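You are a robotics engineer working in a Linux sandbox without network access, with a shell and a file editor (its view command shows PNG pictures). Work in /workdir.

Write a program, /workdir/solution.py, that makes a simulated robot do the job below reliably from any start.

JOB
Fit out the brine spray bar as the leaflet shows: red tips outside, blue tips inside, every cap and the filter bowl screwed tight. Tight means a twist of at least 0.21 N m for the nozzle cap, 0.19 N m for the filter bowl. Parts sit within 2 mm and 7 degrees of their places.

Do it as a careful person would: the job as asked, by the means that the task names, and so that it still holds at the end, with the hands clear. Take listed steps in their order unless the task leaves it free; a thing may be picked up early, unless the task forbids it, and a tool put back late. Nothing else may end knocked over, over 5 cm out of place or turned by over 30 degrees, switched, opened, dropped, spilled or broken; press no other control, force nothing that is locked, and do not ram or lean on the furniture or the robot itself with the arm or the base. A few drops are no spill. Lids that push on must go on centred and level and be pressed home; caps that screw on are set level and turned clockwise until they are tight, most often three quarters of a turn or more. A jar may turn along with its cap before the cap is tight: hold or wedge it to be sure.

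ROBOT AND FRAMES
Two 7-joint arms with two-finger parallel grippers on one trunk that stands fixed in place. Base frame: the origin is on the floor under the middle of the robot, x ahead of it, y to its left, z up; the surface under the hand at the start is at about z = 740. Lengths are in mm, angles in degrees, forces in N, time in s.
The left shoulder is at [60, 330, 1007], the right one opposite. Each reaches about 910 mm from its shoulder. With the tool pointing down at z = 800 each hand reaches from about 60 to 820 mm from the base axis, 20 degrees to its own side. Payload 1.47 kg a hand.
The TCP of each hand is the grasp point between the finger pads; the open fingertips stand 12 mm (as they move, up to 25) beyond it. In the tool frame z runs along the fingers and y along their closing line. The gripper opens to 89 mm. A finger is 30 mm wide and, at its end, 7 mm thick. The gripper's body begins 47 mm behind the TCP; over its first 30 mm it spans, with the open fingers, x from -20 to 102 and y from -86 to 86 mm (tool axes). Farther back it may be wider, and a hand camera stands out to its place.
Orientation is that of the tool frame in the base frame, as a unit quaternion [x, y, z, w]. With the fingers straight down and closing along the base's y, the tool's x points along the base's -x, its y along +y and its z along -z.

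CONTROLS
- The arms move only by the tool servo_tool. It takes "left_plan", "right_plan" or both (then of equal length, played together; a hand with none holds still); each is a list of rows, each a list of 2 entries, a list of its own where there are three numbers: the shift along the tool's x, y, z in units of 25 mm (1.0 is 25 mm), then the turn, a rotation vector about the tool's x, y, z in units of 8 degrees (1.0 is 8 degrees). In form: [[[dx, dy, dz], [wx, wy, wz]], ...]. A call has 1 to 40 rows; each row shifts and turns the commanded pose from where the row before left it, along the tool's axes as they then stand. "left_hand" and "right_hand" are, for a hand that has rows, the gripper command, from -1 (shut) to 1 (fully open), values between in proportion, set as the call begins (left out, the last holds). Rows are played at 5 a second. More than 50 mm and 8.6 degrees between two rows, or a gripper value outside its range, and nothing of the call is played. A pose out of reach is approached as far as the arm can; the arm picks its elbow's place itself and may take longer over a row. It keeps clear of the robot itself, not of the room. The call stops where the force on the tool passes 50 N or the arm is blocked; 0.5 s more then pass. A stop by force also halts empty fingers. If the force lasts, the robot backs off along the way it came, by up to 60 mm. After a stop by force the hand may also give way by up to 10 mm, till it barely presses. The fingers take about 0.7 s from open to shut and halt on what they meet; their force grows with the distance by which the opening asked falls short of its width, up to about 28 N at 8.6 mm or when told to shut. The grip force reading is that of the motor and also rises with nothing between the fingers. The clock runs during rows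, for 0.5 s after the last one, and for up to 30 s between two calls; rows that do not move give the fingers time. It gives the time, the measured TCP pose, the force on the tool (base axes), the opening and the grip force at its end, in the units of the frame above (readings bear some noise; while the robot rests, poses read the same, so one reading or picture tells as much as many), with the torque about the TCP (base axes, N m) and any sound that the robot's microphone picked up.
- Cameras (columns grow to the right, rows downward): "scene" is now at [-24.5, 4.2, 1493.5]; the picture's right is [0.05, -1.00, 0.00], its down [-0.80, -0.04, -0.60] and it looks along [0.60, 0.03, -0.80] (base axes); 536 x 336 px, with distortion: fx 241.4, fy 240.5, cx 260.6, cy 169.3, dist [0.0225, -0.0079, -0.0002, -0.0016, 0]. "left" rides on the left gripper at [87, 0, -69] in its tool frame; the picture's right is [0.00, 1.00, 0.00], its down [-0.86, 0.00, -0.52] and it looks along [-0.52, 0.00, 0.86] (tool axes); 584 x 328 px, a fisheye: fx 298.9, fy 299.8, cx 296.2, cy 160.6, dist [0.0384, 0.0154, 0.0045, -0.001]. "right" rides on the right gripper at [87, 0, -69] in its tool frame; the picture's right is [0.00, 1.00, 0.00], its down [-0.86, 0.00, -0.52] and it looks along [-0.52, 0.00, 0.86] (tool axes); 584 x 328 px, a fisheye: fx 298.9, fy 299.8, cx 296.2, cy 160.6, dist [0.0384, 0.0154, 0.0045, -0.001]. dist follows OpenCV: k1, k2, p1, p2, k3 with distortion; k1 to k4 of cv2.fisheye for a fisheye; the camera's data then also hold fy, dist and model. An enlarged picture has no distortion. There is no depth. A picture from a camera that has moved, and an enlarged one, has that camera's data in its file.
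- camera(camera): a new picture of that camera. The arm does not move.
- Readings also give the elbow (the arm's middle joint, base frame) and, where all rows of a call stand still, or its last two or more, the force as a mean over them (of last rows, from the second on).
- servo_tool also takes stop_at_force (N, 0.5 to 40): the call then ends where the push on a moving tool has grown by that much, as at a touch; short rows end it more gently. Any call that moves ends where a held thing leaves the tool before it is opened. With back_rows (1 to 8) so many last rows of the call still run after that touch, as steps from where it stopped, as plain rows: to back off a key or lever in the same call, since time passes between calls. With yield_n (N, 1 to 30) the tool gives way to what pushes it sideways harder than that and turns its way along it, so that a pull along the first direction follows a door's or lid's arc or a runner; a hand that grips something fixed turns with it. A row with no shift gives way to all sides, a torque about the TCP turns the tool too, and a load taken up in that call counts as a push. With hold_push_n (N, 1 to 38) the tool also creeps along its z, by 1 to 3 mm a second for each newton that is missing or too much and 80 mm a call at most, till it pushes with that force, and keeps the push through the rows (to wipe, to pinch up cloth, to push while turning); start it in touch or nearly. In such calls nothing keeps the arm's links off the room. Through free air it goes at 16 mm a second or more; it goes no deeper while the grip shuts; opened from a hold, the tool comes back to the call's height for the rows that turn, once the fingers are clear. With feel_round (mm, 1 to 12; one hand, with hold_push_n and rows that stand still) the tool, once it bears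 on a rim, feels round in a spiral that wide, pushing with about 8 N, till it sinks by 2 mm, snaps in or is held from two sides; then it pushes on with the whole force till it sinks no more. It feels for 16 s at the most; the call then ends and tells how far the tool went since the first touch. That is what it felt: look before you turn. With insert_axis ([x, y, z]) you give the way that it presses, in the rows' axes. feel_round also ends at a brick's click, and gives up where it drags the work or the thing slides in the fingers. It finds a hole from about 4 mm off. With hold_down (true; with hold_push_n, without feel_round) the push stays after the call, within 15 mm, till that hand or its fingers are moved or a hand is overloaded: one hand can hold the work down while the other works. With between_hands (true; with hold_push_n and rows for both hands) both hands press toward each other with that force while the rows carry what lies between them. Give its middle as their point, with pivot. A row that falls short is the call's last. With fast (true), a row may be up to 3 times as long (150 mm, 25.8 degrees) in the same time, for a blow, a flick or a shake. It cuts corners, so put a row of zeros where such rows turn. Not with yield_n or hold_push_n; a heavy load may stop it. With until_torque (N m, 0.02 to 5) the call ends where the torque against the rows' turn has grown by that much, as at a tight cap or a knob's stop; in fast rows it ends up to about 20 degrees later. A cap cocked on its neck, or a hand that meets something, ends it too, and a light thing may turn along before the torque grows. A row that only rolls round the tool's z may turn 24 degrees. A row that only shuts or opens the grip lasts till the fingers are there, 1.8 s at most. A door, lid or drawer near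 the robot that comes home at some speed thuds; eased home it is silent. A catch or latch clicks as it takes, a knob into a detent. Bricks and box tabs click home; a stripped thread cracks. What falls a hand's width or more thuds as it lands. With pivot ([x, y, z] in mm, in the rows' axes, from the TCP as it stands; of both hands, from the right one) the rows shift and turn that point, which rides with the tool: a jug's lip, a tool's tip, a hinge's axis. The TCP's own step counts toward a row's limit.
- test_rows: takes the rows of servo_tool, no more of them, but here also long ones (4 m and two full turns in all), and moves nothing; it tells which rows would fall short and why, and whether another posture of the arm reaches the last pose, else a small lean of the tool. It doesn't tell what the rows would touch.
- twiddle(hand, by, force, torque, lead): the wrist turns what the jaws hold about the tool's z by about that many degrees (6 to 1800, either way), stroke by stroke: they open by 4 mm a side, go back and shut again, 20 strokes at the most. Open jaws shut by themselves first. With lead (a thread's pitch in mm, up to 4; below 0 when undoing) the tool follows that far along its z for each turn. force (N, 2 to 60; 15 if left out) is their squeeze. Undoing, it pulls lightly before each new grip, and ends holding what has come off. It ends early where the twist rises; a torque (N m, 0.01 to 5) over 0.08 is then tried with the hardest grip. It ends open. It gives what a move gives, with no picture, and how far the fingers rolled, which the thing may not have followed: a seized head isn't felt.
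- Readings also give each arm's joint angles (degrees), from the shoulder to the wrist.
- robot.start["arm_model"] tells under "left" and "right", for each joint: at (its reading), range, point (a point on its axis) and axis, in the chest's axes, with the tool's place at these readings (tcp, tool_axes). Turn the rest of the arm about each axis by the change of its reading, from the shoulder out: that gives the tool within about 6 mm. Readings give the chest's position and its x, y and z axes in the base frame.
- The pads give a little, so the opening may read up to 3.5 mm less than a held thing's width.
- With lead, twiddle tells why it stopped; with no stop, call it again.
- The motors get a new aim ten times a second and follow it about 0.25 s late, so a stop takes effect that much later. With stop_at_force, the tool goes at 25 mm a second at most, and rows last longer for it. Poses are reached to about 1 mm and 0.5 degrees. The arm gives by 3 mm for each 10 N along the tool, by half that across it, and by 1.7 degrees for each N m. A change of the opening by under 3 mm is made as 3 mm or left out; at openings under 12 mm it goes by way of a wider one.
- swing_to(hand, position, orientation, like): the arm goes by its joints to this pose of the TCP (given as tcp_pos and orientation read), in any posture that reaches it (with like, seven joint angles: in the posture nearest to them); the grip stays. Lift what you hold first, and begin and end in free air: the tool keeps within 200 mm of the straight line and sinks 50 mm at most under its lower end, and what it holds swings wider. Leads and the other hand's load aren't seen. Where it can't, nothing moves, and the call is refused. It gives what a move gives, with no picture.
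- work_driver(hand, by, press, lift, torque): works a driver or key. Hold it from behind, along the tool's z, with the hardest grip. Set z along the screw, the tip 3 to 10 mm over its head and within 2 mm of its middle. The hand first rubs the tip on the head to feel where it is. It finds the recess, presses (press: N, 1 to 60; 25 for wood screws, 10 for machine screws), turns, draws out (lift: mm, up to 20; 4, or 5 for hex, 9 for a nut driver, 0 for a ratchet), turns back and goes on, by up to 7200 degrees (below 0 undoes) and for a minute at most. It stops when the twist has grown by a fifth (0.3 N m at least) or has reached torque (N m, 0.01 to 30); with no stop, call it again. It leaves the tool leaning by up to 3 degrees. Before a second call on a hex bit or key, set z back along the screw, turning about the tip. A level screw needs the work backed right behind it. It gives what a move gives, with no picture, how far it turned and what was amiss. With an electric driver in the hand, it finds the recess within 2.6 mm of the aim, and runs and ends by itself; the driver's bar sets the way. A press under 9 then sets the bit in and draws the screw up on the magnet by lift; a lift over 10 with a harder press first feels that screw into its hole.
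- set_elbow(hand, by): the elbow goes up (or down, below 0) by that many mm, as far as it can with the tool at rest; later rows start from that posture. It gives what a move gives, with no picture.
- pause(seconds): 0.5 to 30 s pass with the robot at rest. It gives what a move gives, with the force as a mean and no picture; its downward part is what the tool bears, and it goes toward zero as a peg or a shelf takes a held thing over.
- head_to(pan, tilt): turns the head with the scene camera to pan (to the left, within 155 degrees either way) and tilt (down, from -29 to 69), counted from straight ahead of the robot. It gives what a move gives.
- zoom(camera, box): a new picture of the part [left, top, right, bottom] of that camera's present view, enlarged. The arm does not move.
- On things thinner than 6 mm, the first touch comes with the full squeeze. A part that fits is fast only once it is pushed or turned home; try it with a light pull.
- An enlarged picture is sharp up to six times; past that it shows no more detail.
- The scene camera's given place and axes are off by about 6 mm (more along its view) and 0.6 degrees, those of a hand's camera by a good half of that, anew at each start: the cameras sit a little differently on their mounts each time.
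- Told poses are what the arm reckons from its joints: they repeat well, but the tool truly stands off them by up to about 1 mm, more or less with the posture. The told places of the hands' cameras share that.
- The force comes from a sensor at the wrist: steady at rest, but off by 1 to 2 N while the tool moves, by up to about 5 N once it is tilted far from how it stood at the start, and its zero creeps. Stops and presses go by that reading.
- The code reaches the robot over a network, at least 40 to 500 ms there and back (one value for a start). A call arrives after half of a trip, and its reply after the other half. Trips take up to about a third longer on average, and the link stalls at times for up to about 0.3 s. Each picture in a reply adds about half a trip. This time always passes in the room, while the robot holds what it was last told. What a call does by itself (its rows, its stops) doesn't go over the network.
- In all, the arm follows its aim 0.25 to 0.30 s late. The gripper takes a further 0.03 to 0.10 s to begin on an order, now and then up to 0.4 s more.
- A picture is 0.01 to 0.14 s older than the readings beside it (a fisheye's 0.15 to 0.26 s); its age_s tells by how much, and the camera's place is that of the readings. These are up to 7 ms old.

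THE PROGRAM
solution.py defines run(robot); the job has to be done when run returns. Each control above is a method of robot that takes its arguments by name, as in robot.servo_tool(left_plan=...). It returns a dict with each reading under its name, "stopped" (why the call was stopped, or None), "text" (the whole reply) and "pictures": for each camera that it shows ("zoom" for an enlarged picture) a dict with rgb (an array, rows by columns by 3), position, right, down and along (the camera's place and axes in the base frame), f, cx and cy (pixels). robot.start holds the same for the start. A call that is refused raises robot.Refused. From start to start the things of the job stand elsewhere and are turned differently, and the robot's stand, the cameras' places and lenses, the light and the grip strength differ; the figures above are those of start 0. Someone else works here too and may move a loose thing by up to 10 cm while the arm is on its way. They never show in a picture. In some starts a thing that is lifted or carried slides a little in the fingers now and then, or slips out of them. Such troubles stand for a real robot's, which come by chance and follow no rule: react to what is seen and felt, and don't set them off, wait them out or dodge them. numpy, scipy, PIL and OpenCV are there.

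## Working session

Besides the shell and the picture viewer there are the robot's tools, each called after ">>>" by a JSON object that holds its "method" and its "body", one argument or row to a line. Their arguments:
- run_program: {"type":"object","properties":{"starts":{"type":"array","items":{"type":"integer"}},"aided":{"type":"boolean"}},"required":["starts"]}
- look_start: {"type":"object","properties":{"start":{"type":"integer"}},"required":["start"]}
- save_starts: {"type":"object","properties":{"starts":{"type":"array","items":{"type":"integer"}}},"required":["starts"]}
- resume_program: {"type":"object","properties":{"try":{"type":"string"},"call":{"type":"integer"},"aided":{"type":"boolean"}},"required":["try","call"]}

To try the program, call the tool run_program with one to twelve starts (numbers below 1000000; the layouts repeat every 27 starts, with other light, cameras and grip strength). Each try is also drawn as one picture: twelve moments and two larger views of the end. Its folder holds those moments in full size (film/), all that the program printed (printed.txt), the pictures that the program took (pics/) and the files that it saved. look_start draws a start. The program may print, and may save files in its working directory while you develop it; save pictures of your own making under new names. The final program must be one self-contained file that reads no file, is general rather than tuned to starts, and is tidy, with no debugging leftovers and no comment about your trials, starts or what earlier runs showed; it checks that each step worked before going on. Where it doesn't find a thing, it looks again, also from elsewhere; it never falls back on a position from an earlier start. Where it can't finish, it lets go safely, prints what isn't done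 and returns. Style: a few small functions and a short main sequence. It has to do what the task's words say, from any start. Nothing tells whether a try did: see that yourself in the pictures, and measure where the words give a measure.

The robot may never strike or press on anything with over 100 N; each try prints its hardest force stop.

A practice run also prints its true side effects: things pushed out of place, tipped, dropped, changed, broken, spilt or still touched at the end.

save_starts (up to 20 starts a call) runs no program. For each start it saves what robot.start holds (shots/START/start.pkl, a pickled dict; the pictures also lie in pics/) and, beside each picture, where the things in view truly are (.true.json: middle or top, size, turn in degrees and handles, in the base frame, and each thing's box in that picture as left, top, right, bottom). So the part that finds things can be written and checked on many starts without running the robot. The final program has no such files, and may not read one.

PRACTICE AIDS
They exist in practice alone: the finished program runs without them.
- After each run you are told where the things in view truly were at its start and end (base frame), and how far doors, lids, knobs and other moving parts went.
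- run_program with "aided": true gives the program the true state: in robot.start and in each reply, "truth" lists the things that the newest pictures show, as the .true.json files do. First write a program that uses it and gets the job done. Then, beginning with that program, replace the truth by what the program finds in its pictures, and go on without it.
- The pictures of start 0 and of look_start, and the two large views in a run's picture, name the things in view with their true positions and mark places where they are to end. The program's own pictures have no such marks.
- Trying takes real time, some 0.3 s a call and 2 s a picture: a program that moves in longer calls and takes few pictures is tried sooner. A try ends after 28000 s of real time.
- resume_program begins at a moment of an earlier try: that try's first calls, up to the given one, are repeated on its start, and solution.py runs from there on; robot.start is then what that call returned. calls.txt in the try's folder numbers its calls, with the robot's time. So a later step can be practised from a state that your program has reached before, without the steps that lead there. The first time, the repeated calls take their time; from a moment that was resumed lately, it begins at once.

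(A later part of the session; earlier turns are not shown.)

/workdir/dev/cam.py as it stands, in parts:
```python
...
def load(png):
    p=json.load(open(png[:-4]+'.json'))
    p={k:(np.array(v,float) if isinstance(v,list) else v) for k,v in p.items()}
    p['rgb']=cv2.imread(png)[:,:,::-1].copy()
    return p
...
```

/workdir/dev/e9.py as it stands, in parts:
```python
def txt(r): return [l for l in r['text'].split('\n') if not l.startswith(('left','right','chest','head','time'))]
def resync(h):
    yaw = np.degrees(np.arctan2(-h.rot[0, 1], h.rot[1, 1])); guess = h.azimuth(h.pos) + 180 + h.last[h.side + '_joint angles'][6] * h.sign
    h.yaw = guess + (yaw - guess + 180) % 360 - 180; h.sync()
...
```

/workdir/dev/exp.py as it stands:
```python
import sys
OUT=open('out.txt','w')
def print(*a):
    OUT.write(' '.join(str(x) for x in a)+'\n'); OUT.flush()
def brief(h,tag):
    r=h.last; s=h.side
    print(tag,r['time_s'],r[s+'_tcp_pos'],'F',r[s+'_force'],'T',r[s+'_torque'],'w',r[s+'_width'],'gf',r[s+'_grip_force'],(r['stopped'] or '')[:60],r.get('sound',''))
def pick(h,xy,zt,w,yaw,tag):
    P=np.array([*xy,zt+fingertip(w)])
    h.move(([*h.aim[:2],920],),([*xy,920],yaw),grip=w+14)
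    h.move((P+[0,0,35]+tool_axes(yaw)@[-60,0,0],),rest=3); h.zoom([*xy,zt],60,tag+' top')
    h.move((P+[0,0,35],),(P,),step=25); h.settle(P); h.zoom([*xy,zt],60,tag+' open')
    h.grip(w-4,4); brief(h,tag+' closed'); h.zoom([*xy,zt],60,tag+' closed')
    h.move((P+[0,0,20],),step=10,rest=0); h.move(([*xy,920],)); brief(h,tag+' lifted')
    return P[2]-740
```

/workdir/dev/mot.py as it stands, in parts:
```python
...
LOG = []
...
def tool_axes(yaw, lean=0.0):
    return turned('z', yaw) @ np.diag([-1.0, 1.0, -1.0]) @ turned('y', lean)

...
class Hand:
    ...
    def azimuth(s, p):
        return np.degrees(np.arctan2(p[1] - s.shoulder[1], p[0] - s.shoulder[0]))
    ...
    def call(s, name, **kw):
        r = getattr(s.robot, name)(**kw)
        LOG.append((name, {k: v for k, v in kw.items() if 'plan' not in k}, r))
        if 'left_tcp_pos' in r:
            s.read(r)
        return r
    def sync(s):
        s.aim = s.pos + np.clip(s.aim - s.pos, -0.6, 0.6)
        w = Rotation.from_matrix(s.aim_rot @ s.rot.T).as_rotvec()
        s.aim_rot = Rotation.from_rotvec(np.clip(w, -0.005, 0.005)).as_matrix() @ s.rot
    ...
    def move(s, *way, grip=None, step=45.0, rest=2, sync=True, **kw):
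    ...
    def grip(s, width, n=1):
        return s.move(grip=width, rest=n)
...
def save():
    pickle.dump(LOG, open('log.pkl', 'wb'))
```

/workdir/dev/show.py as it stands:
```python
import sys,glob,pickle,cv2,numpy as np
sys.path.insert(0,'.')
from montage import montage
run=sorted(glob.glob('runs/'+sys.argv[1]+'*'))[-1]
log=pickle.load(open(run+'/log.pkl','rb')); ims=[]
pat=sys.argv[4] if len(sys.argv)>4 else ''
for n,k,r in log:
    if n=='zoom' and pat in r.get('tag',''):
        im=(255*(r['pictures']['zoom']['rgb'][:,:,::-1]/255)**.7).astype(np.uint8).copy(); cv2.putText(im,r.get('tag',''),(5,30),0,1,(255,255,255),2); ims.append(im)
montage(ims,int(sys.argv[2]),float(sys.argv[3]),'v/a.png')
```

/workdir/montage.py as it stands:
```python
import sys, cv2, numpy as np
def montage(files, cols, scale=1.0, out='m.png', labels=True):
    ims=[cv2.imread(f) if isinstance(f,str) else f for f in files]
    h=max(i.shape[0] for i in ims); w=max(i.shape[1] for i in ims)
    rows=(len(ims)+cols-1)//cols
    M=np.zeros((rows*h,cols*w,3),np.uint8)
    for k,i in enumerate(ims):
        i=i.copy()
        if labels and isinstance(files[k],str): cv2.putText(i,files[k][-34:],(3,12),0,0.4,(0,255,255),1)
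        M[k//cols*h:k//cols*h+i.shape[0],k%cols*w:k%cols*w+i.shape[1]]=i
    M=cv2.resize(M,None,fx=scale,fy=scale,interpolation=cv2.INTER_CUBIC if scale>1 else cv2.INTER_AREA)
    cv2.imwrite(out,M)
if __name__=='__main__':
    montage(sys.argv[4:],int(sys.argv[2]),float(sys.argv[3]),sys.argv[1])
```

```bash
cd /workdir && cat runs/011*/out.txt; python3 dev/show.py 011 7 0.47
```

```text
grip 256.3 [599.8, 24.8, 835.7] F [1.3, -0.4, -0.2] T [-0.16, 0.0, -0.02] w 31.7 gf 28.0  
turn 3 257.7 [600.0, 24.9, 835.7] F [0.0, 0.3, -0.4] T [-0.03, 0.06, 0.12] w 32.0 gf 28.3  
19.112622020837538 []
turn 3 259.2 [600.2, 25.0, 835.7] F [2.0, -1.1, -0.3] T [0.05, -0.01, 0.07] w 32.0 gf 27.5  
16.211147014234633 []
turn 3 260.6 [600.0, 24.9, 835.7] F [-0.5, 1.3, 0.3] T [-0.13, 0.04, 0.15] w 32.0 gf 27.8  
13.325743769453107 []
screen closed 283.9 [680.0, -54.8, 806.7] F [-0.5, -0.4, 0.1] T [0.07, -0.08, 0.0] w 24.7 gf 17.0  
screen lifted 286.7 [679.6, -54.7, 919.5] F [-0.3, -0.3, -0.2] T [0.05, -0.05, 0.0] w 24.7 gf 17.2  
over 288.9 [598.3, 119.8, 875.0] F [-0.2, -0.2, 0.0] T [0.03, -0.02, 0.0] w 24.7 gf 16.6  
screen in 62.7 290.7 [598.5, 119.6, 869.7] F [0.0, -0.1, 0.6] T [0.02, -0.06, 0.0] w 24.7 gf 16.2 stopped in row 6 (right hand): the force on the tool changed 
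lean 309.0 [495.3, 335.0, 863.1] F [0.2, 0.0, -0.2] T [0.01, 0.04, 0.01] w 88.9 gf 0.1  
[-16.4, 49.6, 41.6, 80.9, -40.5, 117.4, 173.7] [-0.28362612 -0.77821972  0.1       ]
down 313.4 [495.4, 335.4, 773.7] F [0.1, 0.3, 0.1] T [-0.03, 0.0, 0.03] w 88.9 gf 0.0  
closed 315.4 [495.3, 335.3, 773.8] F [0.2, 0.3, -0.1] T [-0.01, 0.02, 0.03] w 49.9 gf 28.0  
turned 320.6 [495.6, 335.8, 863.7] F [-0.4, 0.1, -0.9] T [-0.04, -0.08, 0.02] w 49.9 gf 28.3  
[-45.1, -7.1, 38.3, 148.9, 80.2, 30.2, 66.7] [0.01637388 0.02178028 0.7       ]
set 325.8 [495.7, 335.8, 785.5] F [0.1, 0.2, 0.1] T [-0.01, -0.04, 0.0] w 49.9 gf 28.3 stopped in row 14 (left hand): the force on the tool changed 
{'name': 'filter bowl', 'centre': [502.0, 331.0, 774.0], 'size': [54.0, 54.0, 68.0], 'yaw': 143.0, 'tilt': 0, 'foot_top_z': [740.0, 808.0]}
bowl up closed 343.7 [502.0, 330.7, 766.6] F [-0.2, 0.0, -0.4] T [0.0, -0.04, 0.0] w 54.1 gf 18.6  
bowl up lifted 346.5 [502.2, 330.9, 920.5] F [0.0, -0.1, -0.6] T [0.01, -0.01, 0.01] w 54.1 gf 18.8  
bowl on 69.7 353.2 [599.8, 121.6, 835.8] F [0.0, 0.2, -0.9] T [-0.03, -0.01, 0.01] w 54.1 gf 14.7 stopped in row 4 (left hand): the force on the tool changed  
tw 394.0 [599.6, 119.8, 831.4] F [0.0, 0.0, -0.2] T [-0.01, 0.0, 0.0] w 68.1 gf 0.1  
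['fingers rolled: 720.0', 'strokes: 5']
tw 442.2 [600.5, 118.4, 829.4] F [0.4, 0.4, -0.4] T [-0.05, 0.05, 0.0] w 67.6 gf 0.0 the twist at the wrist rose to the torque asked for 
['fingers rolled: 587.0', 'strokes: 6', 'stopped: the twist at the wrist rose to the torque asked for']
grip 443.8 [600.5, 118.4, 829.5] F [0.1, 0.2, -0.4] T [-0.01, 0.01, -0.01] w 52.5 gf 27.4  
turn 3 445.2 [599.5, 119.8, 831.0] F [-3.7, 2.7, 3.3] T [-0.19, 0.03, 0.22] w 50.7 gf 27.2  
28.127163851670367 []
turn 3 446.6 [600.0, 120.0, 831.1] F [-2.1, 2.0, 3.9] T [-0.08, 0.02, 0.68] w 50.7 gf 27.7  
25.654135393000708 []
```

View /workdir/v/a.png

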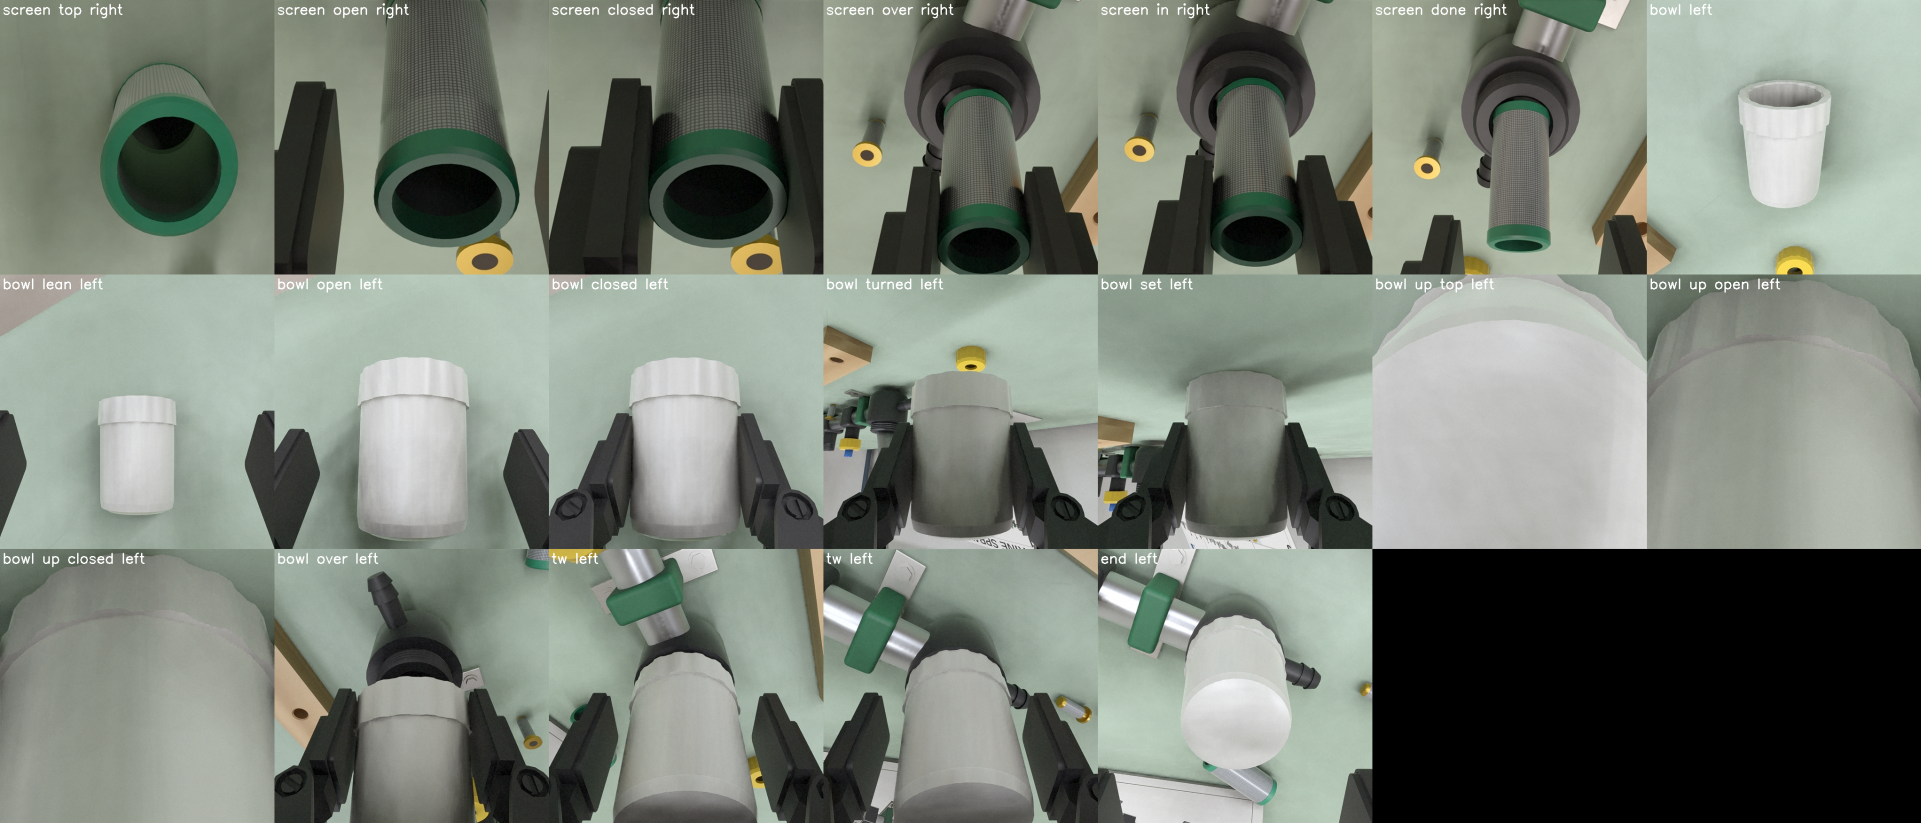

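```bash
cd /workdir && python3 - <<'E'
import pickle
log=pickle.load(open('runs/011_start0/log.pkl','rb'))
for i,(n,k,r) in enumerate(log):
    if n in('zoom','camera'):
        print(i,n,r.get('tag'),[(t['name'][-6:],t['centre'],t['tilt']) for t in r.get('truth',[]) if 'filter' in t['name']]); continue
    h='left' if (i>27 or i<8) else 'right'
    if 14<i<30 or 52<i<64: print(i,r['time_s'],r[h+'_tcp_pos'],r[h+'_orientation'],r[h+'_force'],r[h+'_width'],[l for l in r['text'].split('\n') if not l.startswith(('left','right','chest','head','time'))])
E
```

```text
9 zoom screen top right [('screen', [680.0, -55.0, 770.0], 0), ('r bowl', [486.0, 343.0, 765.0], 94)]
12 zoom screen open right [('screen', [680.0, -55.0, 770.0], 0), ('r bowl', [486.0, 343.0, 765.0], 94)]
14 zoom screen closed right [('screen', [680.0, -55.0, 770.0], 1), ('r bowl', [486.0, 343.0, 765.0], 94)]
15 285.0 [680.1, -54.3, 826.7] [0.731, -0.682, -0.001, 0.0] [-0.1, -0.3, -1.0] 24.7 []
16 286.7 [679.6, -54.7, 919.5] [0.731, -0.682, -0.001, 0.0] [-0.3, -0.3, -0.2] 24.7 []
17 288.9 [598.3, 119.8, 875.0] [0.819, -0.574, -0.001, 0.001] [-0.2, -0.2, 0.0] 24.7 []
18 zoom screen over right [('screen', [599.0, 118.0, 839.0], 4), ('r bowl', [486.0, 343.0, 765.0], 94)]
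19 290.7 [598.5, 119.6, 869.7] [0.819, -0.574, 0.0, 0.001] [0.0, -0.1, 0.6] 24.7 ["stopped in row 6 (right hand): the force on the tool changed by as much as was asked; the commanded pose now lies on the row's line, as far along as the tool got"]
20 zoom screen in right [('screen', [599.0, 118.0, 834.0], 4), ('r bowl', [486.0, 343.0, 765.0], 94)]
21 292.3 [598.5, 119.6, 869.7] [0.819, -0.574, 0.0, 0.001] [-0.1, -0.2, 0.0] 40.0 []
22 294.0 [597.4, 119.9, 905.5] [0.819, -0.574, 0.0, 0.001] [-0.5, -0.3, 0.1] 40.0 []
23 zoom screen done right [('screen', [596.0, 132.0, 824.0], 33), ('r bowl', [486.0, 343.0, 765.0], 94)]
24 298.4 [301.5, -480.6, 1000.7] [-0.244, 0.97, 0.001, 0.001] [-0.3, -0.4, 0.2] 40.0 []
25 306.2 [301.6, -480.6, 1000.7] [-0.244, 0.97, 0.001, 0.001] [-0.3, -0.2, 0.2] 40.0 []
26 zoom bowl left [('screen', [596.0, 132.0, 824.0], 33), ('r bowl', [486.0, 343.0, 765.0], 94)]
27 309.0 [301.6, -480.5, 1000.7] [-0.244, 0.97, 0.001, 0.001] [0.0, -0.3, -0.1] 40.0 []
28 zoom bowl lean left [('screen', [596.0, 132.0, 824.0], 33), ('r bowl', [486.0, 343.0, 765.0], 94)]
29 310.9 [495.4, 335.0, 793.1] [0.281, 0.841, 0.147, -0.438] [0.1, 0.3, -0.2] 88.9 []
31 zoom bowl open left [('screen', [596.0, 132.0, 824.0], 33), ('r bowl', [486.0, 343.0, 765.0], 94)]
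33 zoom bowl closed left [('screen', [596.0, 132.0, 824.0], 33), ('r bowl', [486.0, 342.0, 766.0], 94)]
36 zoom bowl turned left [('screen', [596.0, 132.0, 824.0], 33), ('r bowl', [503.0, 330.0, 852.0], 1)]
39 zoom bowl set left [('screen', [596.0, 132.0, 824.0], 33), ('r bowl', [503.0, 331.0, 774.0], 0)]
43 camera None [('screen', [596.0, 132.0, 824.0], 33), ('r bowl', [502.0, 331.0, 774.0], 0)]
46 zoom bowl up top left [('screen', [596.0, 132.0, 824.0], 33), ('r bowl', [502.0, 331.0, 774.0], 0)]
50 zoom bowl up open left [('screen', [596.0, 132.0, 824.0], 33), ('r bowl', [502.0, 331.0, 774.0], 0)]
52 zoom bowl up closed left [('screen', [596.0, 132.0, 824.0], 33), ('r bowl', [502.0, 331.0, 774.0], 0)]
53 344.9 [501.7, 330.2, 786.3] [0.644, 0.765, -0.001, -0.002] [0.0, 0.0, -0.8] 54.1 []
54 346.5 [502.2, 330.9, 920.5] [0.644, 0.765, -0.001, -0.002] [0.0, -0.1, -0.6] 54.1 []
55 350.4 [598.0, 117.9, 838.8] [0.827, 0.562, -0.001, 0.002] [0.2, -2.4, 1.9] 54.1 []
56 351.6 [598.9, 119.6, 839.0] [0.827, 0.563, -0.001, 0.002] [-0.7, -2.4, 1.8] 54.1 []
57 zoom bowl over left [('screen', [704.0, 171.0, 753.0], 90), ('r bowl', [595.0, 109.0, 845.0], 25)]
58 353.2 [599.8, 121.6, 835.8] [0.826, 0.564, 0.001, 0.0] [0.0, 0.2, -0.9] 54.1 ["stopped in row 4 (left hand): the force on the tool changed by as much as was asked; the commanded pose now lies on the row's line, as far along as the tool got"]
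59 394.0 [599.6, 119.8, 831.4] [-0.561, 0.828, 0.005, -0.001] [0.0, 0.0, -0.2] 68.1 ['fingers rolled: 720.0', 'strokes: 5']
60 zoom tw left [('screen', [704.0, 171.0, 753.0], 90), ('r bowl', [600.0, 120.0, 831.0], 0)]
61 442.2 [600.5, 118.4, 829.4] [-0.264, 0.964, 0.022, -0.002] [0.4, 0.4, -0.4] 67.6 ['fingers rolled: 587.0', 'strokes: 6', 'stopped: the twist at the wrist rose to the torque asked for']
62 zoom tw left [('screen', [704.0, 171.0, 753.0], 90), ('r bowl', [600.0, 120.0, 826.0], 0)]
63 443.8 [600.5, 118.4, 829.5] [-0.264, 0.964, 0.022, -0.002] [0.1, 0.2, -0.4] 52.5 []
68 zoom end left [('screen', [704.0, 171.0, 753.0], 90), ('r bowl', [600.0, 120.0, 826.0], 0)]
```

```bash
cd /workdir && sed -n '1,/^def run/p' dev/e9.py | head -n -1 >> dev/exp.py && cat > dev/e10.py <<'E'
def run(robot):
    h=Hand(robot,'left')
    def cap():
        r=h.call('zoom',camera='left',box=[200,100,400,300]); return [(t['centre'],t['yaw']) for t in r['truth'] if 'cap' in t['name'] and t['centre'][2]>800]
    h.grip(0,3); print(cap())
    for k in range(14):
        r=h.move((h.aim,h.yaw-(3 if k<8 else 8)),rest=2,sync=False); print(k,round(np.degrees(np.arctan2(-h.rot[0, 1], h.rot[1, 1])),1),r['left_torque'],r['left_force'],h.width,cap(),txt(r))
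    for tq in (.25,.35,.6):
        h.sync(); r=h.move((h.aim,h.yaw-30),rest=0,until_torque=tq); resync(h); print('until',tq,round(np.degrees(np.arctan2(-h.rot[0, 1], h.rot[1, 1])),1),r['left_torque'],h.width,cap(),txt(r))
    h.grip(48,3)
E
cat dev/mot.py dev/exp.py dev/e10.py > solution.py
```

```text
(no output)
```

>>> {"method": "resume_program", "body": {
  "try": "010_start0",
  "call": 118,
  "aided": true
}}

```text
start 0: the program ran to its end; ended at 281 s after 38 calls; force stops 0; side effects: none; picture: runs/012_start0/film.png
truly, at the start (base frame, mm): tip strainer middle [635.0, 181.0, 754.0], turned 34.0 degrees; red spray tip middle [379.0, 20.0, 749.0], turned 159.0 degrees; tip strainer middle [662.0, 4.0, 754.0], turned -173.0 degrees; blue spray tip middle [468.0, -294.0, 749.0], turned -24.0 degrees; tip strainer middle [580.0, -23.0, 754.0], turned -102.0 degrees; blue spray tip middle [420.0, 6.0, 749.0], turned -18.0 degrees; tip strainer middle [515.0, -2.0, 754.0], turned -176.0 degrees; red spray tip middle [373.0, -152.0, 749.0], turned 180.0 degrees; filter screen middle [680.0, -55.0, 770.0], turned 82.0 degrees; nozzle cap middle [412.0, 195.0, 748.0], turned -174.0 degrees; nozzle cap middle [582.0, 281.0, 748.0], turned -59.0 degrees; nozzle cap middle [646.0, -205.0, 748.0], turned 155.0 degrees; nozzle cap middle [396.0, -202.0, 748.0], turned 135.0 degrees; filter bowl middle [486.0, 343.0, 765.0], turned -37.0 degrees; strainer block middle [490.0, 120.0, 749.0], turned -90.0 degrees
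truly, at the end (base frame, mm): red spray tip middle [379.0, 20.0, 749.0], turned 159.0 degrees; tip strainer middle [662.0, 4.0, 754.0], turned -173.0 degrees; blue spray tip middle [468.0, -294.0, 749.0], turned -24.0 degrees; tip strainer middle [580.0, -23.0, 754.0], turned -102.0 degrees; blue spray tip middle [600.0, 25.0, 824.0], turned -32.0 degrees; red spray tip middle [373.0, -152.0, 749.0], turned 180.0 degrees; filter screen middle [680.0, -55.0, 770.0], turned 82.0 degrees; nozzle cap middle [600.0, 25.0, 814.0], turned 118.0 degrees; nozzle cap middle [582.0, 281.0, 748.0], turned -59.0 degrees; nozzle cap middle [646.0, -205.0, 748.0], turned 155.0 degrees; nozzle cap middle [396.0, -202.0, 748.0], turned 135.0 degrees; filter bowl middle [486.0, 343.0, 765.0], turned -37.0 degrees; strainer block middle [490.0, 120.0, 749.0], turned -90.0 degrees; leaflet middle [863.0, 18.0, 873.0], turned -77.0 degrees
```

```bash
cd /workdir && cat runs/012*/out.txt
```

```text
[([600.0, 25.0, 814.0], 132.0)]
0 19.1 [0.08, 0.13, 0.16] [0.0, 0.0, 0.6] 32.0 [([600.0, 25.0, 814.0], 130.0)] []
1 16.3 [0.04, 0.05, 0.12] [-0.4, 1.0, 0.8] 32.0 [([600.0, 25.0, 814.0], 129.0)] []
2 13.3 [0.11, 0.07, 0.13] [-0.2, 0.1, -0.1] 32.0 [([600.0, 25.0, 814.0], 128.0)] []
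3 10.3 [0.04, 0.07, 0.16] [0.3, 0.5, 0.4] 32.0 [([600.0, 25.0, 814.0], 127.0)] []
4 7.3 [-0.1, 0.06, 0.19] [1.0, -0.2, -0.1] 32.0 [([600.0, 25.0, 814.0], 126.0)] []
5 4.2 [-0.12, 0.04, 0.17] [0.8, -0.3, -0.1] 32.0 [([600.0, 25.0, 814.0], 125.0)] []
6 1.1 [-0.06, -0.01, 0.18] [1.3, -0.8, -0.3] 32.0 [([600.0, 25.0, 814.0], 124.0)] []
7 -1.7 [0.03, 0.0, 0.2] [0.6, -0.6, 0.0] 32.0 [([600.0, 25.0, 814.0], 122.0)] []
8 -9.8 [0.03, 0.05, 0.21] [0.5, 0.0, 0.0] 32.0 [([600.0, 25.0, 814.0], 121.0)] []
9 -17.7 [0.07, 0.04, 0.19] [-0.7, 0.8, 0.4] 32.0 [([600.0, 25.0, 814.0], 120.0)] []
10 -25.8 [-0.05, 0.04, 0.23] [0.3, 0.0, 0.1] 32.0 [([600.0, 25.0, 814.0], 120.0)] []
11 -33.5 [0.13, -0.01, 0.21] [0.2, -0.6, 0.0] 32.0 [([600.0, 25.0, 814.0], 119.0)] []
12 -41.5 [0.1, -0.01, 0.18] [-0.5, -0.5, 0.6] 32.0 [([600.0, 25.0, 814.0], 118.0)] []
13 -49.5 [0.09, -0.01, 0.23] [-0.2, 0.6, -0.1] 32.0 [([600.0, 25.0, 814.0], 118.0)] []
until 0.25 -60.2 [0.24, -0.08, -0.09] 32.0 [([600.0, 25.0, 814.0], 118.0)] []
until 0.35 -60.3 [0.1, 0.03, 0.07] 32.0 [([600.0, 25.0, 814.0], 118.0)] []
until 0.6 -60.3 [0.09, -0.02, 0.01] 32.0 [([600.0, 25.0, 814.0], 118.0)] []
```

```bash
cd /workdir && cat > dev/e10.py <<'E'
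def run(robot):
    h=Hand(robot,'left')
    def cap():
        r=h.call('zoom',camera='left',box=[200,100,400,300]); return [(t['centre'],t['yaw']) for t in r['truth'] if 'cap' in t['name'] and t['centre'][2]>800]
    def yaw(): return np.degrees(np.arctan2(-h.rot[0, 1], h.rot[1, 1]))
    y0=h.azimuth(h.pos)+230; P=np.array([599.3,24.7,835.7])
    for tq,rate in ((.15,1),(.2,1),(.25,1),(.3,1),(.3,1),(.35,1),(.4,1),(.4,4),(.5,4),(.7,4),(1,8)):
        h.move((P,y0),grip=44); h.grip(0,3); a=yaw(); t0=h.last['left_torque'][2]
        r=h.call('servo_tool',left_plan=[[[0,0,0],[0,0,rate/8]]]*(30 if rate==1 else 12),until_torque=tq); resync(h)
        print(tq,rate,'hand',round((yaw()-a+180)%360-180,1),'T',t0,r['left_torque'][2],r['left_grip_force'],h.width,cap(),[x[:70] for x in txt(r)])
        h.grip(44,2)
E
cat dev/mot.py dev/exp.py dev/e10.py > solution.py
```

```text
(no output)
```

>>> {"method": "resume_program", "body": {
  "try": "010_start0",
  "call": 118,
  "aided": true
}}

```text
start 0: the program ran to its end; ended at 348 s after 56 calls; force stops 0; side effects: none; picture: runs/013_start0/film.png
truly, at the start (base frame, mm): tip strainer middle [635.0, 181.0, 754.0], turned 34.0 degrees; red spray tip middle [379.0, 20.0, 749.0], turned 159.0 degrees; tip strainer middle [662.0, 4.0, 754.0], turned -173.0 degrees; blue spray tip middle [468.0, -294.0, 749.0], turned -24.0 degrees; tip strainer middle [580.0, -23.0, 754.0], turned -102.0 degrees; blue spray tip middle [420.0, 6.0, 749.0], turned -18.0 degrees; tip strainer middle [515.0, -2.0, 754.0], turned -176.0 degrees; red spray tip middle [373.0, -152.0, 749.0], turned 180.0 degrees; filter screen middle [680.0, -55.0, 770.0], turned 82.0 degrees; nozzle cap middle [412.0, 195.0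, 748.0], turned -174.0 degrees; nozzle cap middle [582.0, 281.0, 748.0], turned -59.0 degrees; nozzle cap middle [646.0, -205.0, 748.0], turned 155.0 degrees; nozzle cap middle [396.0, -202.0, 748.0], turned 135.0 degrees; filter bowl middle [486.0, 343.0, 765.0], turned -37.0 degrees; strainer block middle [490.0, 120.0, 749.0], turned -90.0 degrees
truly, at the end (base frame, mm): red spray tip middle [379.0, 20.0, 749.0], turned 159.0 degrees; tip strainer middle [662.0, 4.0, 754.0], turned -173.0 degrees; blue spray tip middle [468.0, -294.0, 749.0], turned -24.0 degrees; tip strainer middle [580.0, -23.0, 754.0], turned -102.0 degrees; blue spray tip middle [600.0, 25.0, 824.0], turned -37.0 degrees; red spray tip middle [373.0, -152.0, 749.0], turned 180.0 degrees; filter screen middle [680.0, -55.0, 770.0], turned 82.0 degrees; nozzle cap middle [600.0, 25.0, 814.0], turned 111.0 degrees; nozzle cap middle [582.0, 281.0, 748.0], turned -59.0 degrees; nozzle cap middle [646.0, -205.0, 748.0], turned 155.0 degrees; nozzle cap middle [396.0, -202.0, 748.0], turned 135.0 degrees; filter bowl middle [486.0, 343.0, 765.0], turned -37.0 degrees; strainer block middle [490.0, 120.0, 749.0], turned -90.0 degrees; leaflet middle [863.0, 18.0, 873.0], turned -77.0 degrees
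```

```bash
cd /workdir && cat runs/013*/out.txt
```

```text
0.15 1 hand -0.4 T -0.01 -0.08 27.6 32.0 [([600.0, 25.0, 814.0], 132.0)] ['stopped in row 3 (left hand): the torque grew by the amount asked; the']
0.2 1 hand -0.4 T -0.01 -0.1 28.2 32.0 [([600.0, 25.0, 814.0], 131.0)] ['stopped in row 3 (left hand): the torque grew by the amount asked; the']
0.25 1 hand -0.8 T -0.01 -0.06 27.7 32.0 [([600.0, 25.0, 814.0], 131.0)] ['stopped in row 4 (left hand): the torque grew by the amount asked; the']
0.3 1 hand -6.9 T -0.02 -0.14 28.0 32.0 [([600.0, 25.0, 814.0], 126.0)] ['stopped in row 9 (left hand): the torque grew by the amount asked; the']
0.3 1 hand -7.2 T -0.03 -0.09 27.9 32.0 [([600.0, 25.0, 814.0], 122.0)] ['stopped in row 9 (left hand): the torque grew by the amount asked; the']
0.35 1 hand -4.4 T 0.0 -0.12 27.6 32.0 [([600.0, 25.0, 814.0], 120.0)] ['stopped in row 6 (left hand): the torque grew by the amount asked; the']
0.4 1 hand -29.5 T 0.02 0.29 27.7 32.0 [([600.0, 25.0, 814.0], 114.0)] []
0.4 4 hand -47.3 T 0.03 0.31 28.5 32.0 [([600.0, 25.0, 814.0], 113.0)] []
0.5 4 hand -47.1 T 0.04 0.27 27.7 32.0 [([600.0, 25.0, 814.0], 112.0)] []
0.7 4 hand -47.8 T 0.02 0.3 28.3 32.0 [([600.0, 25.0, 814.0], 111.0)] []
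1 8 hand -95.4 T 0.01 0.3 27.6 32.0 [([600.0, 25.0, 814.0], 111.0)] []
```

```bash
cd /workdir && cat > dev/truths.py <<'E'
import json,glob,numpy as np
def things(s):
    out={}
    for f in glob.glob(f'/workdir/shots/{s}/pics/*.true.json'):
        for t in json.load(open(f))['things']: out[(t['name'],tuple(t['centre']))]=t
    return list(out.values())
E
cat > dev/m8.py <<'E'
import sys; sys.path.insert(0,'dev')
from truths import *
import cv2
im=np.full((700,1100,3),255,np.uint8); P=lambda u,v:(int(380+u),int(330-v))
col={'tip strainer':(0,140,255),'red spray tip':(0,0,255),'blue spray tip':(255,0,0),'nozzle cap':(0,200,220),'filter screen':(0,160,0),'filter bowl':(120,120,120)}
for s in range(20):
    T=things(s); b=[t for t in T if 'block' in t['name']]
    if not b or s==12: print(s,[(t['name'][-8:],t['centre'][:2],t['yaw']) for t in T]); continue
    hx,hy=b[0]['centre'][0]+110,b[0]['centre'][1]
    L=[t for t in T if t['name']=='leaflet']; d=[]
    for t in T:
        if t['name'] in col: cv2.circle(im,P(hy-t['centre'][1],t['centre'][0]-hx),int(t['size'][0]/2),col[t['name']],2)
    if L:
        a=np.radians(L[0]['yaw']); e=np.array([np.cos(a),np.sin(a)]); n=np.array([-e[1],e[0]]); c=np.array(L[0]['centre'][:2])-96*n
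        q=[c-210*e,c+210*e]; cv2.line(im,*[P(hy-p[1],p[0]-hx) for p in q],(0,0,0),1)
        d=min((-(np.array(t['centre'][:2])-c)@n-t['size'][0]/2,t['name']) for t in T if t['name'] in col and abs((np.array(t['centre'][:2])-c)@e)<230)
    print(s,hx,hy,len(T),d)
cv2.line(im,P(-55,0),P(395,0),(0,0,0),25); cv2.circle(im,P(0,0),27,(0,0,0),-1); cv2.rectangle(im,P(-90,-88),P(90,-132),(0,80,160),1)
sc=cv2.resize(cv2.imread(glob.glob('shots/12/pics/*scene.png')[0]),None,fx=1.5,fy=1.5)
cv2.imwrite('v/a.png',np.hstack([im,cv2.copyMakeBorder(sc,0,700-sc.shape[0],0,0,0)]))
E
python3 dev/m8.py
```

```text
0 600.0 120.0 15 []
1 600.0 170.0 15 []
2 650.0 120.0 15 []
3 600.0 70.0 15 []
4 450.0 20.0 16 (np.float64(63.80796386349425), 'tip strainer')
5 650.0 120.0 15 []
6 700.0 120.0 14 []
7 600.0 70.0 15 []
8 700.0 120.0 15 []
9 650.0 120.0 15 []
10 450.0 220.0 16 (np.float64(46.27146144623047), 'tip strainer')
11 550.0 170.0 16 (np.float64(37.18883081676622), 'tip strainer')
12 [('pray tip', [285.0, -654.0], -48.0), ('strainer', [511.0, -413.0], 164.0), ('pray tip', [473.0, -304.0], -170.0), ('strainer', [477.0, -355.0], -33.0), ('pray tip', [428.0, -719.0], -49.0), ('strainer', [825.0, -167.0], 6.0), ('pray tip', [574.0, -454.0], -68.0), ('r screen', [809.0, -433.0], 20.0), ('zzle cap', [660.0, -138.0], -134.0), ('zzle cap', [691.0, -190.0], -69.0), ('zzle cap', [375.0, -740.0], 69.0), ('zzle cap', [303.0, -567.0], -146.0), ('ter bowl', [382.0, -416.0], 120.0)]
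13 550.0 220.0 15 []
14 650.0 70.0 14 []
15 600.0 120.0 16 (np.float64(46.112815217157745), 'filter bowl')
16 700.0 220.0 15 []
17 550.0 70.0 16 (np.float64(37.48434003751378), 'blue spray tip')
18 600.0 70.0 16 (np.float64(83.06089367559471), 'nozzle cap')
19 500.0 170.0 16 (np.float64(34.79350248572486), 'red spray tip')
```

View /workdir/v/a.png

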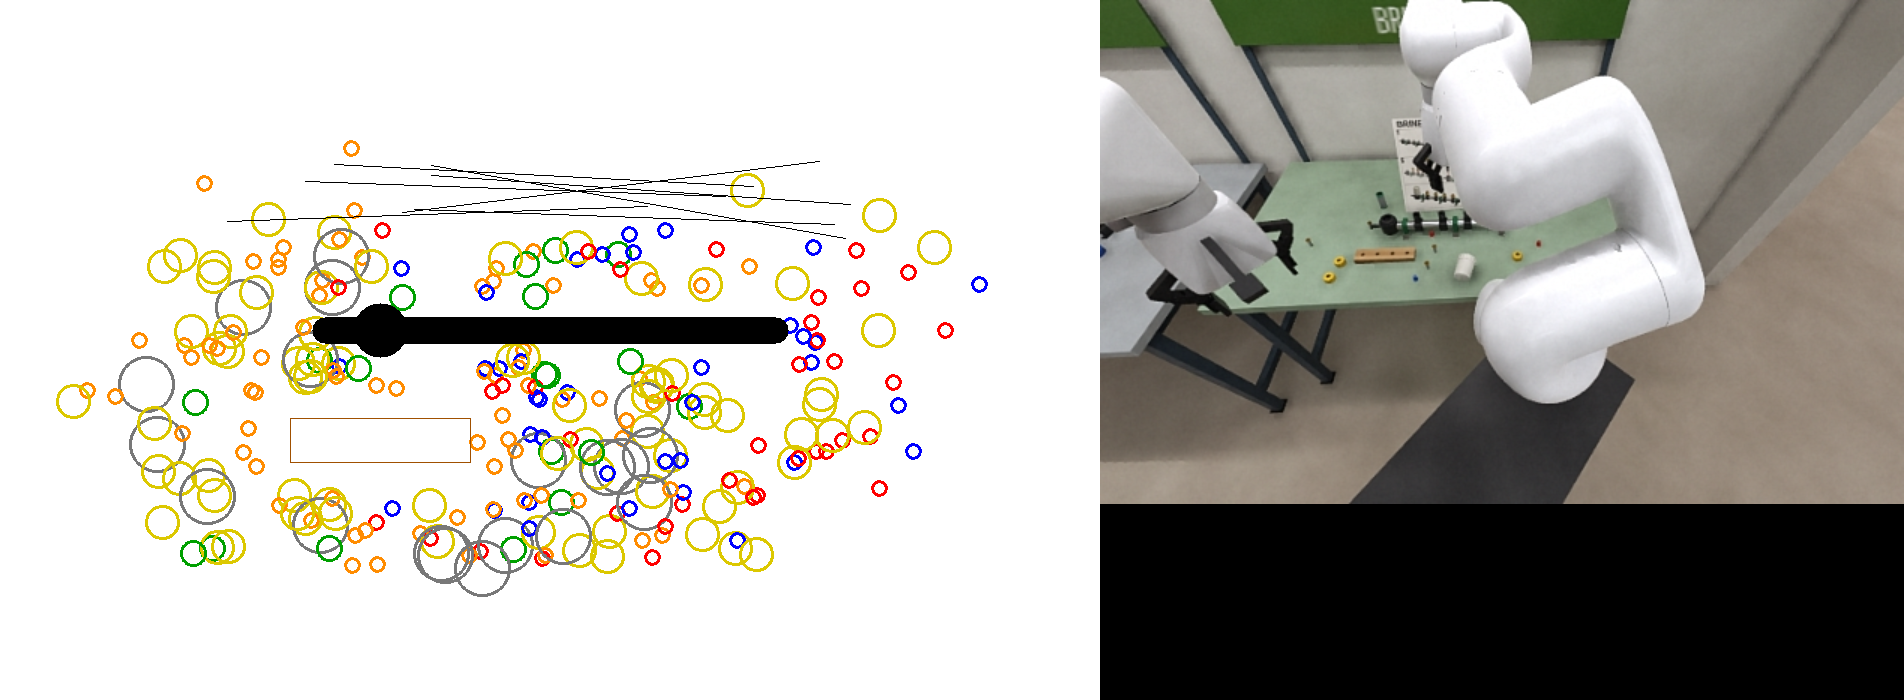

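```bash
cd /workdir && cat > dev/e11.py <<'E'
def polar(h,az,r,z): return np.array([h.shoulder[0]+r*np.cos(np.radians(az)),h.shoulder[1]+r*np.sin(np.radians(az)),z])
def park(h,pan):
    az=pan+55*h.sign; rel=np.clip(h.yaw-h.azimuth(h.aim),60,300); a0=h.azimuth(h.aim); r0=np.hypot(*(h.aim-h.shoulder)[:2])
    h.move(([*h.aim[:2],max(h.aim[2],1040)],),*[(polar(h,a0+k*(az-a0),r0+k*(330-r0),1040),a0+k*(az-a0)+rel) for k in (.25,.5,.75,1)],grip=0)
    print('park',h.side,h.off.round(1),h.last[h.side+'_joint angles'],h.last[h.side+'_elbow'],h.last['stopped'])
def run(robot):
    H=[Hand(robot,'left'),Hand(robot,'right')]; pan=robot.start['head pan, tilt'][0]
    for h in H: park(h,pan)
    r=h.call('camera',camera='scene'); r['tag']='scene'
    for box in ([118,60,418,250],[168,90,368,220]):
        z=h.call('zoom',camera='scene',box=box); z['tag']='scene'
    blk=[t for t in r['truth'] if 'block' in t['name']][0]; a=np.radians(blk['yaw']); print(blk)
    U=np.array([np.cos(a),np.sin(a),0]); V=np.array([-U[1],U[0],0]); O=np.array([*blk['centre'][:2],740])+110*V
    used=None
    for u in (-200,20,240,460):
        T=O+u*U-30*V; h=min(H,key=lambda h:np.linalg.norm(h.shoulder-T))
        if used not in (None,h): park(used,pan)
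        used=h; az=h.azimuth(T); yaw=az+(270 if h.sign>0 else 90)
        P=T+[0,0,230]; d=P-h.shoulder; rad=np.hypot(*d[:2]); P[:2]=h.shoulder[:2]+d[:2]*min(1,660/rad)
        h.move(([*P[:2],1040],yaw),(P,)); print('station',u,h.off.round(1),h.last[h.side+'_joint angles'],h.last[h.side+'_elbow'],h.last['stopped'])
        z=h.call('zoom',camera=h.side,box=[86,0,506,300]); z['tag']='wide '+h.side; z['readings']=h.last
    rng=np.random.default_rng(int(O[0]+O[1])); res=[]
    for i in range(60):
        az=h.azimuth(h.aim)+rng.uniform(-25,25)
        lean=0 if i<24 else rng.uniform(-50,60); rel=rng.uniform(20,340)
        rad=rng.choice([rng.uniform(690,740),rng.uniform(130,300)]) if i<24 else rng.uniform(200,850)
        P=polar(h,az,rad,rng.uniform(770,920)); mid=polar(h,az,480,930)
        rows,_=h.rows([(mid,az+rel,0),(P,az+rel,lean)],45)
        if len(rows)>40: rows=rows[:0]+h.rows2([(mid,az+rel,0),(P,az+rel,lean)])
        t=robot.test_rows(**{h.side+'_plan':rows}); res.append((h.side,P,az,rel,lean,rad,t['text']))
    LOG.append(('reach',{},res)); save()
def rows2(s,way):
    p,R,yaw,lean,rows=s.aim,s.aim_rot,s.yaw,s.lean,[]
    for q,y,l in way:
        n=8; d=(q-p)/n
        for k in np.arange(1,n+1)/n:
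            Q=tool_axes(yaw+k*(y-yaw),lean+k*(l-lean)); rows.append([(R.T@d/25).tolist(),(np.degrees(Rotation.from_matrix(R.T@Q).as_rotvec())/8).tolist()]); R=Q
        p,yaw,lean=q,y,l
    return rows
Hand.rows2=rows2
E
cat dev/mot.py dev/exp.py dev/e11.py > solution.py
```

```text
(no output)
```

>>> {"method": "run_program", "body": {
  "starts": [12,4,16,14],
  "aided": true
}}

```text
start 12: the program crashed; ended at 12 s after 7 calls; force stops 0; side effects: none; picture: runs/014_start12/film.png
truly, at the start (base frame, mm): red spray tip middle [285.0, -654.0, 749.0], turned -48.0 degrees; tip strainer middle [511.0, -413.0, 754.0], turned 164.0 degrees; blue spray tip middle [473.0, -304.0, 749.0], turned -170.0 degrees; tip strainer middle [477.0, -355.0, 754.0], turned -33.0 degrees; blue spray tip middle [428.0, -719.0, 749.0], turned -49.0 degrees; tip strainer middle [825.0, -167.0, 754.0], turned 6.0 degrees; red spray tip middle [574.0, -454.0, 749.0], turned -68.0 degrees; filter screen middle [809.0, -433.0, 770.0], turned 20.0 degrees; nozzle cap middle [660.0, -138.0, 748.0], turned -134.0 degrees; nozzle cap middle [691.0, -190.0, 748.0], turned -69.0 degrees; nozzle cap middle [375.0, -740.0, 748.0], turned 69.0 degrees; nozzle cap middle [303.0, -567.0, 748.0], turned -146.0 degrees; filter bowl middle [382.0, -416.0, 765.0], turned 120.0 degrees
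truly, at the end (base frame, mm): tip strainer middle [749.0, -340.0, 754.0], turned 92.0 degrees; red spray tip middle [285.0, -654.0, 749.0], turned -48.0 degrees; tip strainer middle [511.0, -413.0, 754.0], turned 164.0 degrees; blue spray tip middle [473.0, -304.0, 749.0], turned -170.0 degrees; tip strainer middle [477.0, -355.0, 754.0], turned -33.0 degrees; blue spray tip middle [428.0, -719.0, 749.0], turned -49.0 degrees; tip strainer middle [825.0, -167.0, 754.0], turned 6.0 degrees; red spray tip middle [574.0, -454.0, 749.0], turned -68.0 degrees; filter screen middle [809.0, -433.0, 770.0], turned 20.0 degrees; nozzle cap middle [660.0, -138.0, 748.0], turned -134.0 degrees; nozzle cap middle [691.0, -190.0, 748.0], turned -69.0 degrees; nozzle cap middle [375.0, -740.0, 748.0], turned 69.0 degrees; nozzle cap middle [303.0, -567.0, 748.0], turned -146.0 degrees; filter bowl middle [382.0, -416.0, 765.0], turned 120.0 degrees
Traceback (most recent call last):
  File "solution.py", line 140, in run
    blk=[t for t in r['truth'] if 'block' in t['name']][0]; a=np.radians(blk['yaw']); print(blk)
        ~~~~~~~~~~~~~~~~~~~~~~~~~~~~~~~~~~~~~~~~~~~~~~~^^^
IndexError: list index out of range

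start 4: the program crashed; ended at 12 s after 7 calls; force stops 0; side effects: none; picture: runs/014_start4/film.png
truly, at the start (base frame, mm): tip strainer middle [395.0, 24.0, 754.0], turned -49.0 degrees; red spray tip middle [276.0, -282.0, 749.0], turned -43.0 degrees; tip strainer middle [423.0, 139.0, 754.0], turned -39.0 degrees; blue spray tip middle [412.0, -85.0, 749.0], turned 150.0 degrees; tip strainer middle [352.0, 152.0, 754.0], turned 161.0 degrees; blue spray tip middle [419.0, -121.0, 749.0], turned -1.0 degrees; tip strainer middle [495.0, -301.0, 754.0], turned 142.0 degrees; red spray tip middle [242.0, -30.0, 749.0], turned 110.0 degrees; filter screen middle [420.0, 81.0, 770.0], turned 48.0 degrees; nozzle cap middle [308.0, -197.0, 748.0], turned -127.0 degrees; nozzle cap middle [548.0, 66.0, 748.0], turned -66.0 degrees; nozzle cap middle [232.0, -335.0, 748.0], turned 123.0 degrees; nozzle cap middle [325.0, -270.0, 748.0], turned 100.0 degrees; filter bowl middle [235.0, -105.0, 765.0], turned 108.0 degrees; strainer block middle [340.0, 20.0, 749.0], turned -90.0 degrees; leaflet middle [673.0, -255.0, 873.0], turned -100.0 degrees
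truly, at the end (base frame, mm): tip strainer middle [395.0, 24.0, 754.0], turned -49.0 degrees; red spray tip middle [276.0, -282.0, 749.0], turned -43.0 degrees; tip strainer middle [423.0, 139.0, 754.0], turned -39.0 degrees; blue spray tip middle [412.0, -85.0, 749.0], turned 150.0 degrees; tip strainer middle [352.0, 152.0, 754.0], turned 161.0 degrees; blue spray tip middle [419.0, -121.0, 749.0], turned -1.0 degrees; tip strainer middle [495.0, -301.0, 754.0], turned 142.0 degrees; red spray tip middle [242.0, -30.0, 749.0], turned 110.0 degrees; filter screen middle [420.0, 81.0, 770.0], turned 48.0 degrees; nozzle cap middle [308.0, -197.0, 748.0], turned -127.0 degrees; nozzle cap middle [548.0, 66.0, 748.0], turned -66.0 degrees; nozzle cap middle [232.0, -335.0, 748.0], turned 123.0 degrees; nozzle cap middle [325.0, -270.0, 748.0], turned 100.0 degrees; filter bowl middle [235.0, -105.0, 765.0], turned 108.0 degrees
Traceback (most recent call last):
  File "solution.py", line 140, in run
    blk=[t for t in r['truth'] if 'block' in t['name']][0]; a=np.radians(blk['yaw']); print(blk)
        ~~~~~~~~~~~~~~~~~~~~~~~~~~~~~~~~~~~~~~~~~~~~~~~^^^
IndexError: list index out of range

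start 16: the program crashed; ended at 12 s after 7 calls; force stops 0; side effects: none; picture: runs/014_start16/film.png
truly, at the start (base frame, mm): tip strainer middle [690.0, 461.0, 754.0], turned -15.0 degrees; red spray tip middle [743.0, 262.0, 749.0], turned -177.0 degrees; tip strainer middle [749.0, 107.0, 754.0], turned 7.0 degrees; blue spray tip middle [628.0, -92.0, 749.0], turned -39.0 degrees; tip strainer middle [475.0, 55.0, 754.0], turned 60.0 degrees; blue spray tip middle [625.0, -298.0, 749.0], turned -49.0 degrees; tip strainer middle [763.0, 322.0, 754.0], turned 153.0 degrees; red spray tip middle [533.0, -153.0, 749.0], turned 98.0 degrees; filter screen middle [655.0, 53.0, 770.0], turned -29.0 degrees; nozzle cap middle [629.0, 527.0, 748.0], turned 17.0 degrees; nozzle cap middle [763.0, 386.0, 748.0], turned 54.0 degrees; nozzle cap middle [840.0, -147.0, 748.0], turned -178.0 degrees; nozzle cap middle [596.0, -201.0, 748.0], turned 93.0 degrees; filter bowl middle [671.0, 290.0, 765.0], turned 70.0 degrees; strainer block middle [590.0, 220.0, 749.0], turned -90.0 degrees
truly, at the end (base frame, mm): tip strainer middle [690.0, 461.0, 754.0], turned -15.0 degrees; red spray tip middle [743.0, 262.0, 749.0], turned -177.0 degrees; tip strainer middle [749.0, 107.0, 754.0], turned 7.0 degrees; blue spray tip middle [628.0, -92.0, 749.0], turned -39.0 degrees; tip strainer middle [475.0, 55.0, 754.0], turned 60.0 degrees; blue spray tip middle [625.0, -298.0, 749.0], turned -49.0 degrees; tip strainer middle [763.0, 322.0, 754.0], turned 153.0 degrees; red spray tip middle [533.0, -153.0, 749.0], turned 98.0 degrees; filter screen middle [655.0, 53.0, 770.0], turned -29.0 degrees; nozzle cap middle [629.0, 527.0, 748.0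], turned 17.0 degrees; nozzle cap middle [763.0, 386.0, 748.0], turned 54.0 degrees; nozzle cap middle [840.0, -147.0, 748.0], turned -178.0 degrees; nozzle cap middle [596.0, -201.0, 748.0], turned 93.0 degrees; filter bowl middle [671.0, 290.0, 765.0], turned 70.0 degrees
Traceback (most recent call last):
  File "solution.py", line 140, in run
    blk=[t for t in r['truth'] if 'block' in t['name']][0]; a=np.radians(blk['yaw']); print(blk)
        ~~~~~~~~~~~~~~~~~~~~~~~~~~~~~~~~~~~~~~~~~~~~~~~^^^
IndexError: list index out of range

start 14: the program crashed; ended at 11 s after 7 calls; force stops 0; side effects: none; picture: runs/014_start14/film.png
truly, at the start (base frame, mm): tip strainer middle [635.0, 241.0, 754.0], turned -133.0 degrees; red spray tip middle [683.0, -368.0, 749.0], turned -97.0 degrees; blue spray tip middle [452.0, -79.0, 749.0], turned 142.0 degrees; tip strainer middle [514.0, 194.0, 754.0], turned 155.0 degrees; blue spray tip middle [612.0, -49.0, 749.0], turned -119.0 degrees; tip strainer middle [445.0, -212.0, 754.0], turned -115.0 degrees; red spray tip middle [593.0, -85.0, 749.0], turned -16.0 degrees; filter screen middle [578.0, 255.0, 770.0], turned -3.0 degrees; nozzle cap middle [509.0, 292.0, 748.0], turned 135.0 degrees; nozzle cap middle [688.0, 194.0, 748.0], turned 173.0 degrees; nozzle cap middle [568.0, -254.0, 748.0], turned -66.0 degrees; nozzle cap middle [765.0, -429.0, 748.0], turned 35.0 degrees; filter bowl middle [513.0, -157.0, 765.0], turned 165.0 degrees; strainer block middle [540.0, 70.0, 749.0], turned -90.0 degrees
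truly, at the end (base frame, mm): tip strainer middle [635.0, 241.0, 754.0], turned -133.0 degrees; red spray tip middle [683.0, -368.0, 749.0], turned -97.0 degrees; tip strainer middle [723.0, -14.0, 754.0], turned -176.0 degrees; blue spray tip middle [452.0, -79.0, 749.0], turned 142.0 degrees; tip strainer middle [514.0, 194.0, 754.0], turned 155.0 degrees; blue spray tip middle [612.0, -49.0, 749.0], turned -119.0 degrees; tip strainer middle [445.0, -212.0, 754.0], turned -115.0 degrees; red spray tip middle [593.0, -85.0, 749.0], turned -16.0 degrees; filter screen middle [578.0, 255.0, 770.0], turned -3.0 degrees; nozzle cap middle [509.0, 292.0, 748.0], turned 135.0 degrees; nozzle cap middle [688.0, 194.0, 748.0], turned 173.0 degrees; nozzle cap middle [568.0, -254.0, 748.0], turned -66.0 degrees; nozzle cap middle [765.0, -429.0, 748.0], turned 35.0 degrees; filter bowl middle [513.0, -157.0, 765.0], turned 165.0 degrees
Traceback (most recent call last):
  File "solution.py", line 140, in run
    blk=[t for t in r['truth'] if 'block' in t['name']][0]; a=np.radians(blk['yaw']); print(blk)
        ~~~~~~~~~~~~~~~~~~~~~~~~~~~~~~~~~~~~~~~~~~~~~~~^^^
IndexError: list index out of range
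```

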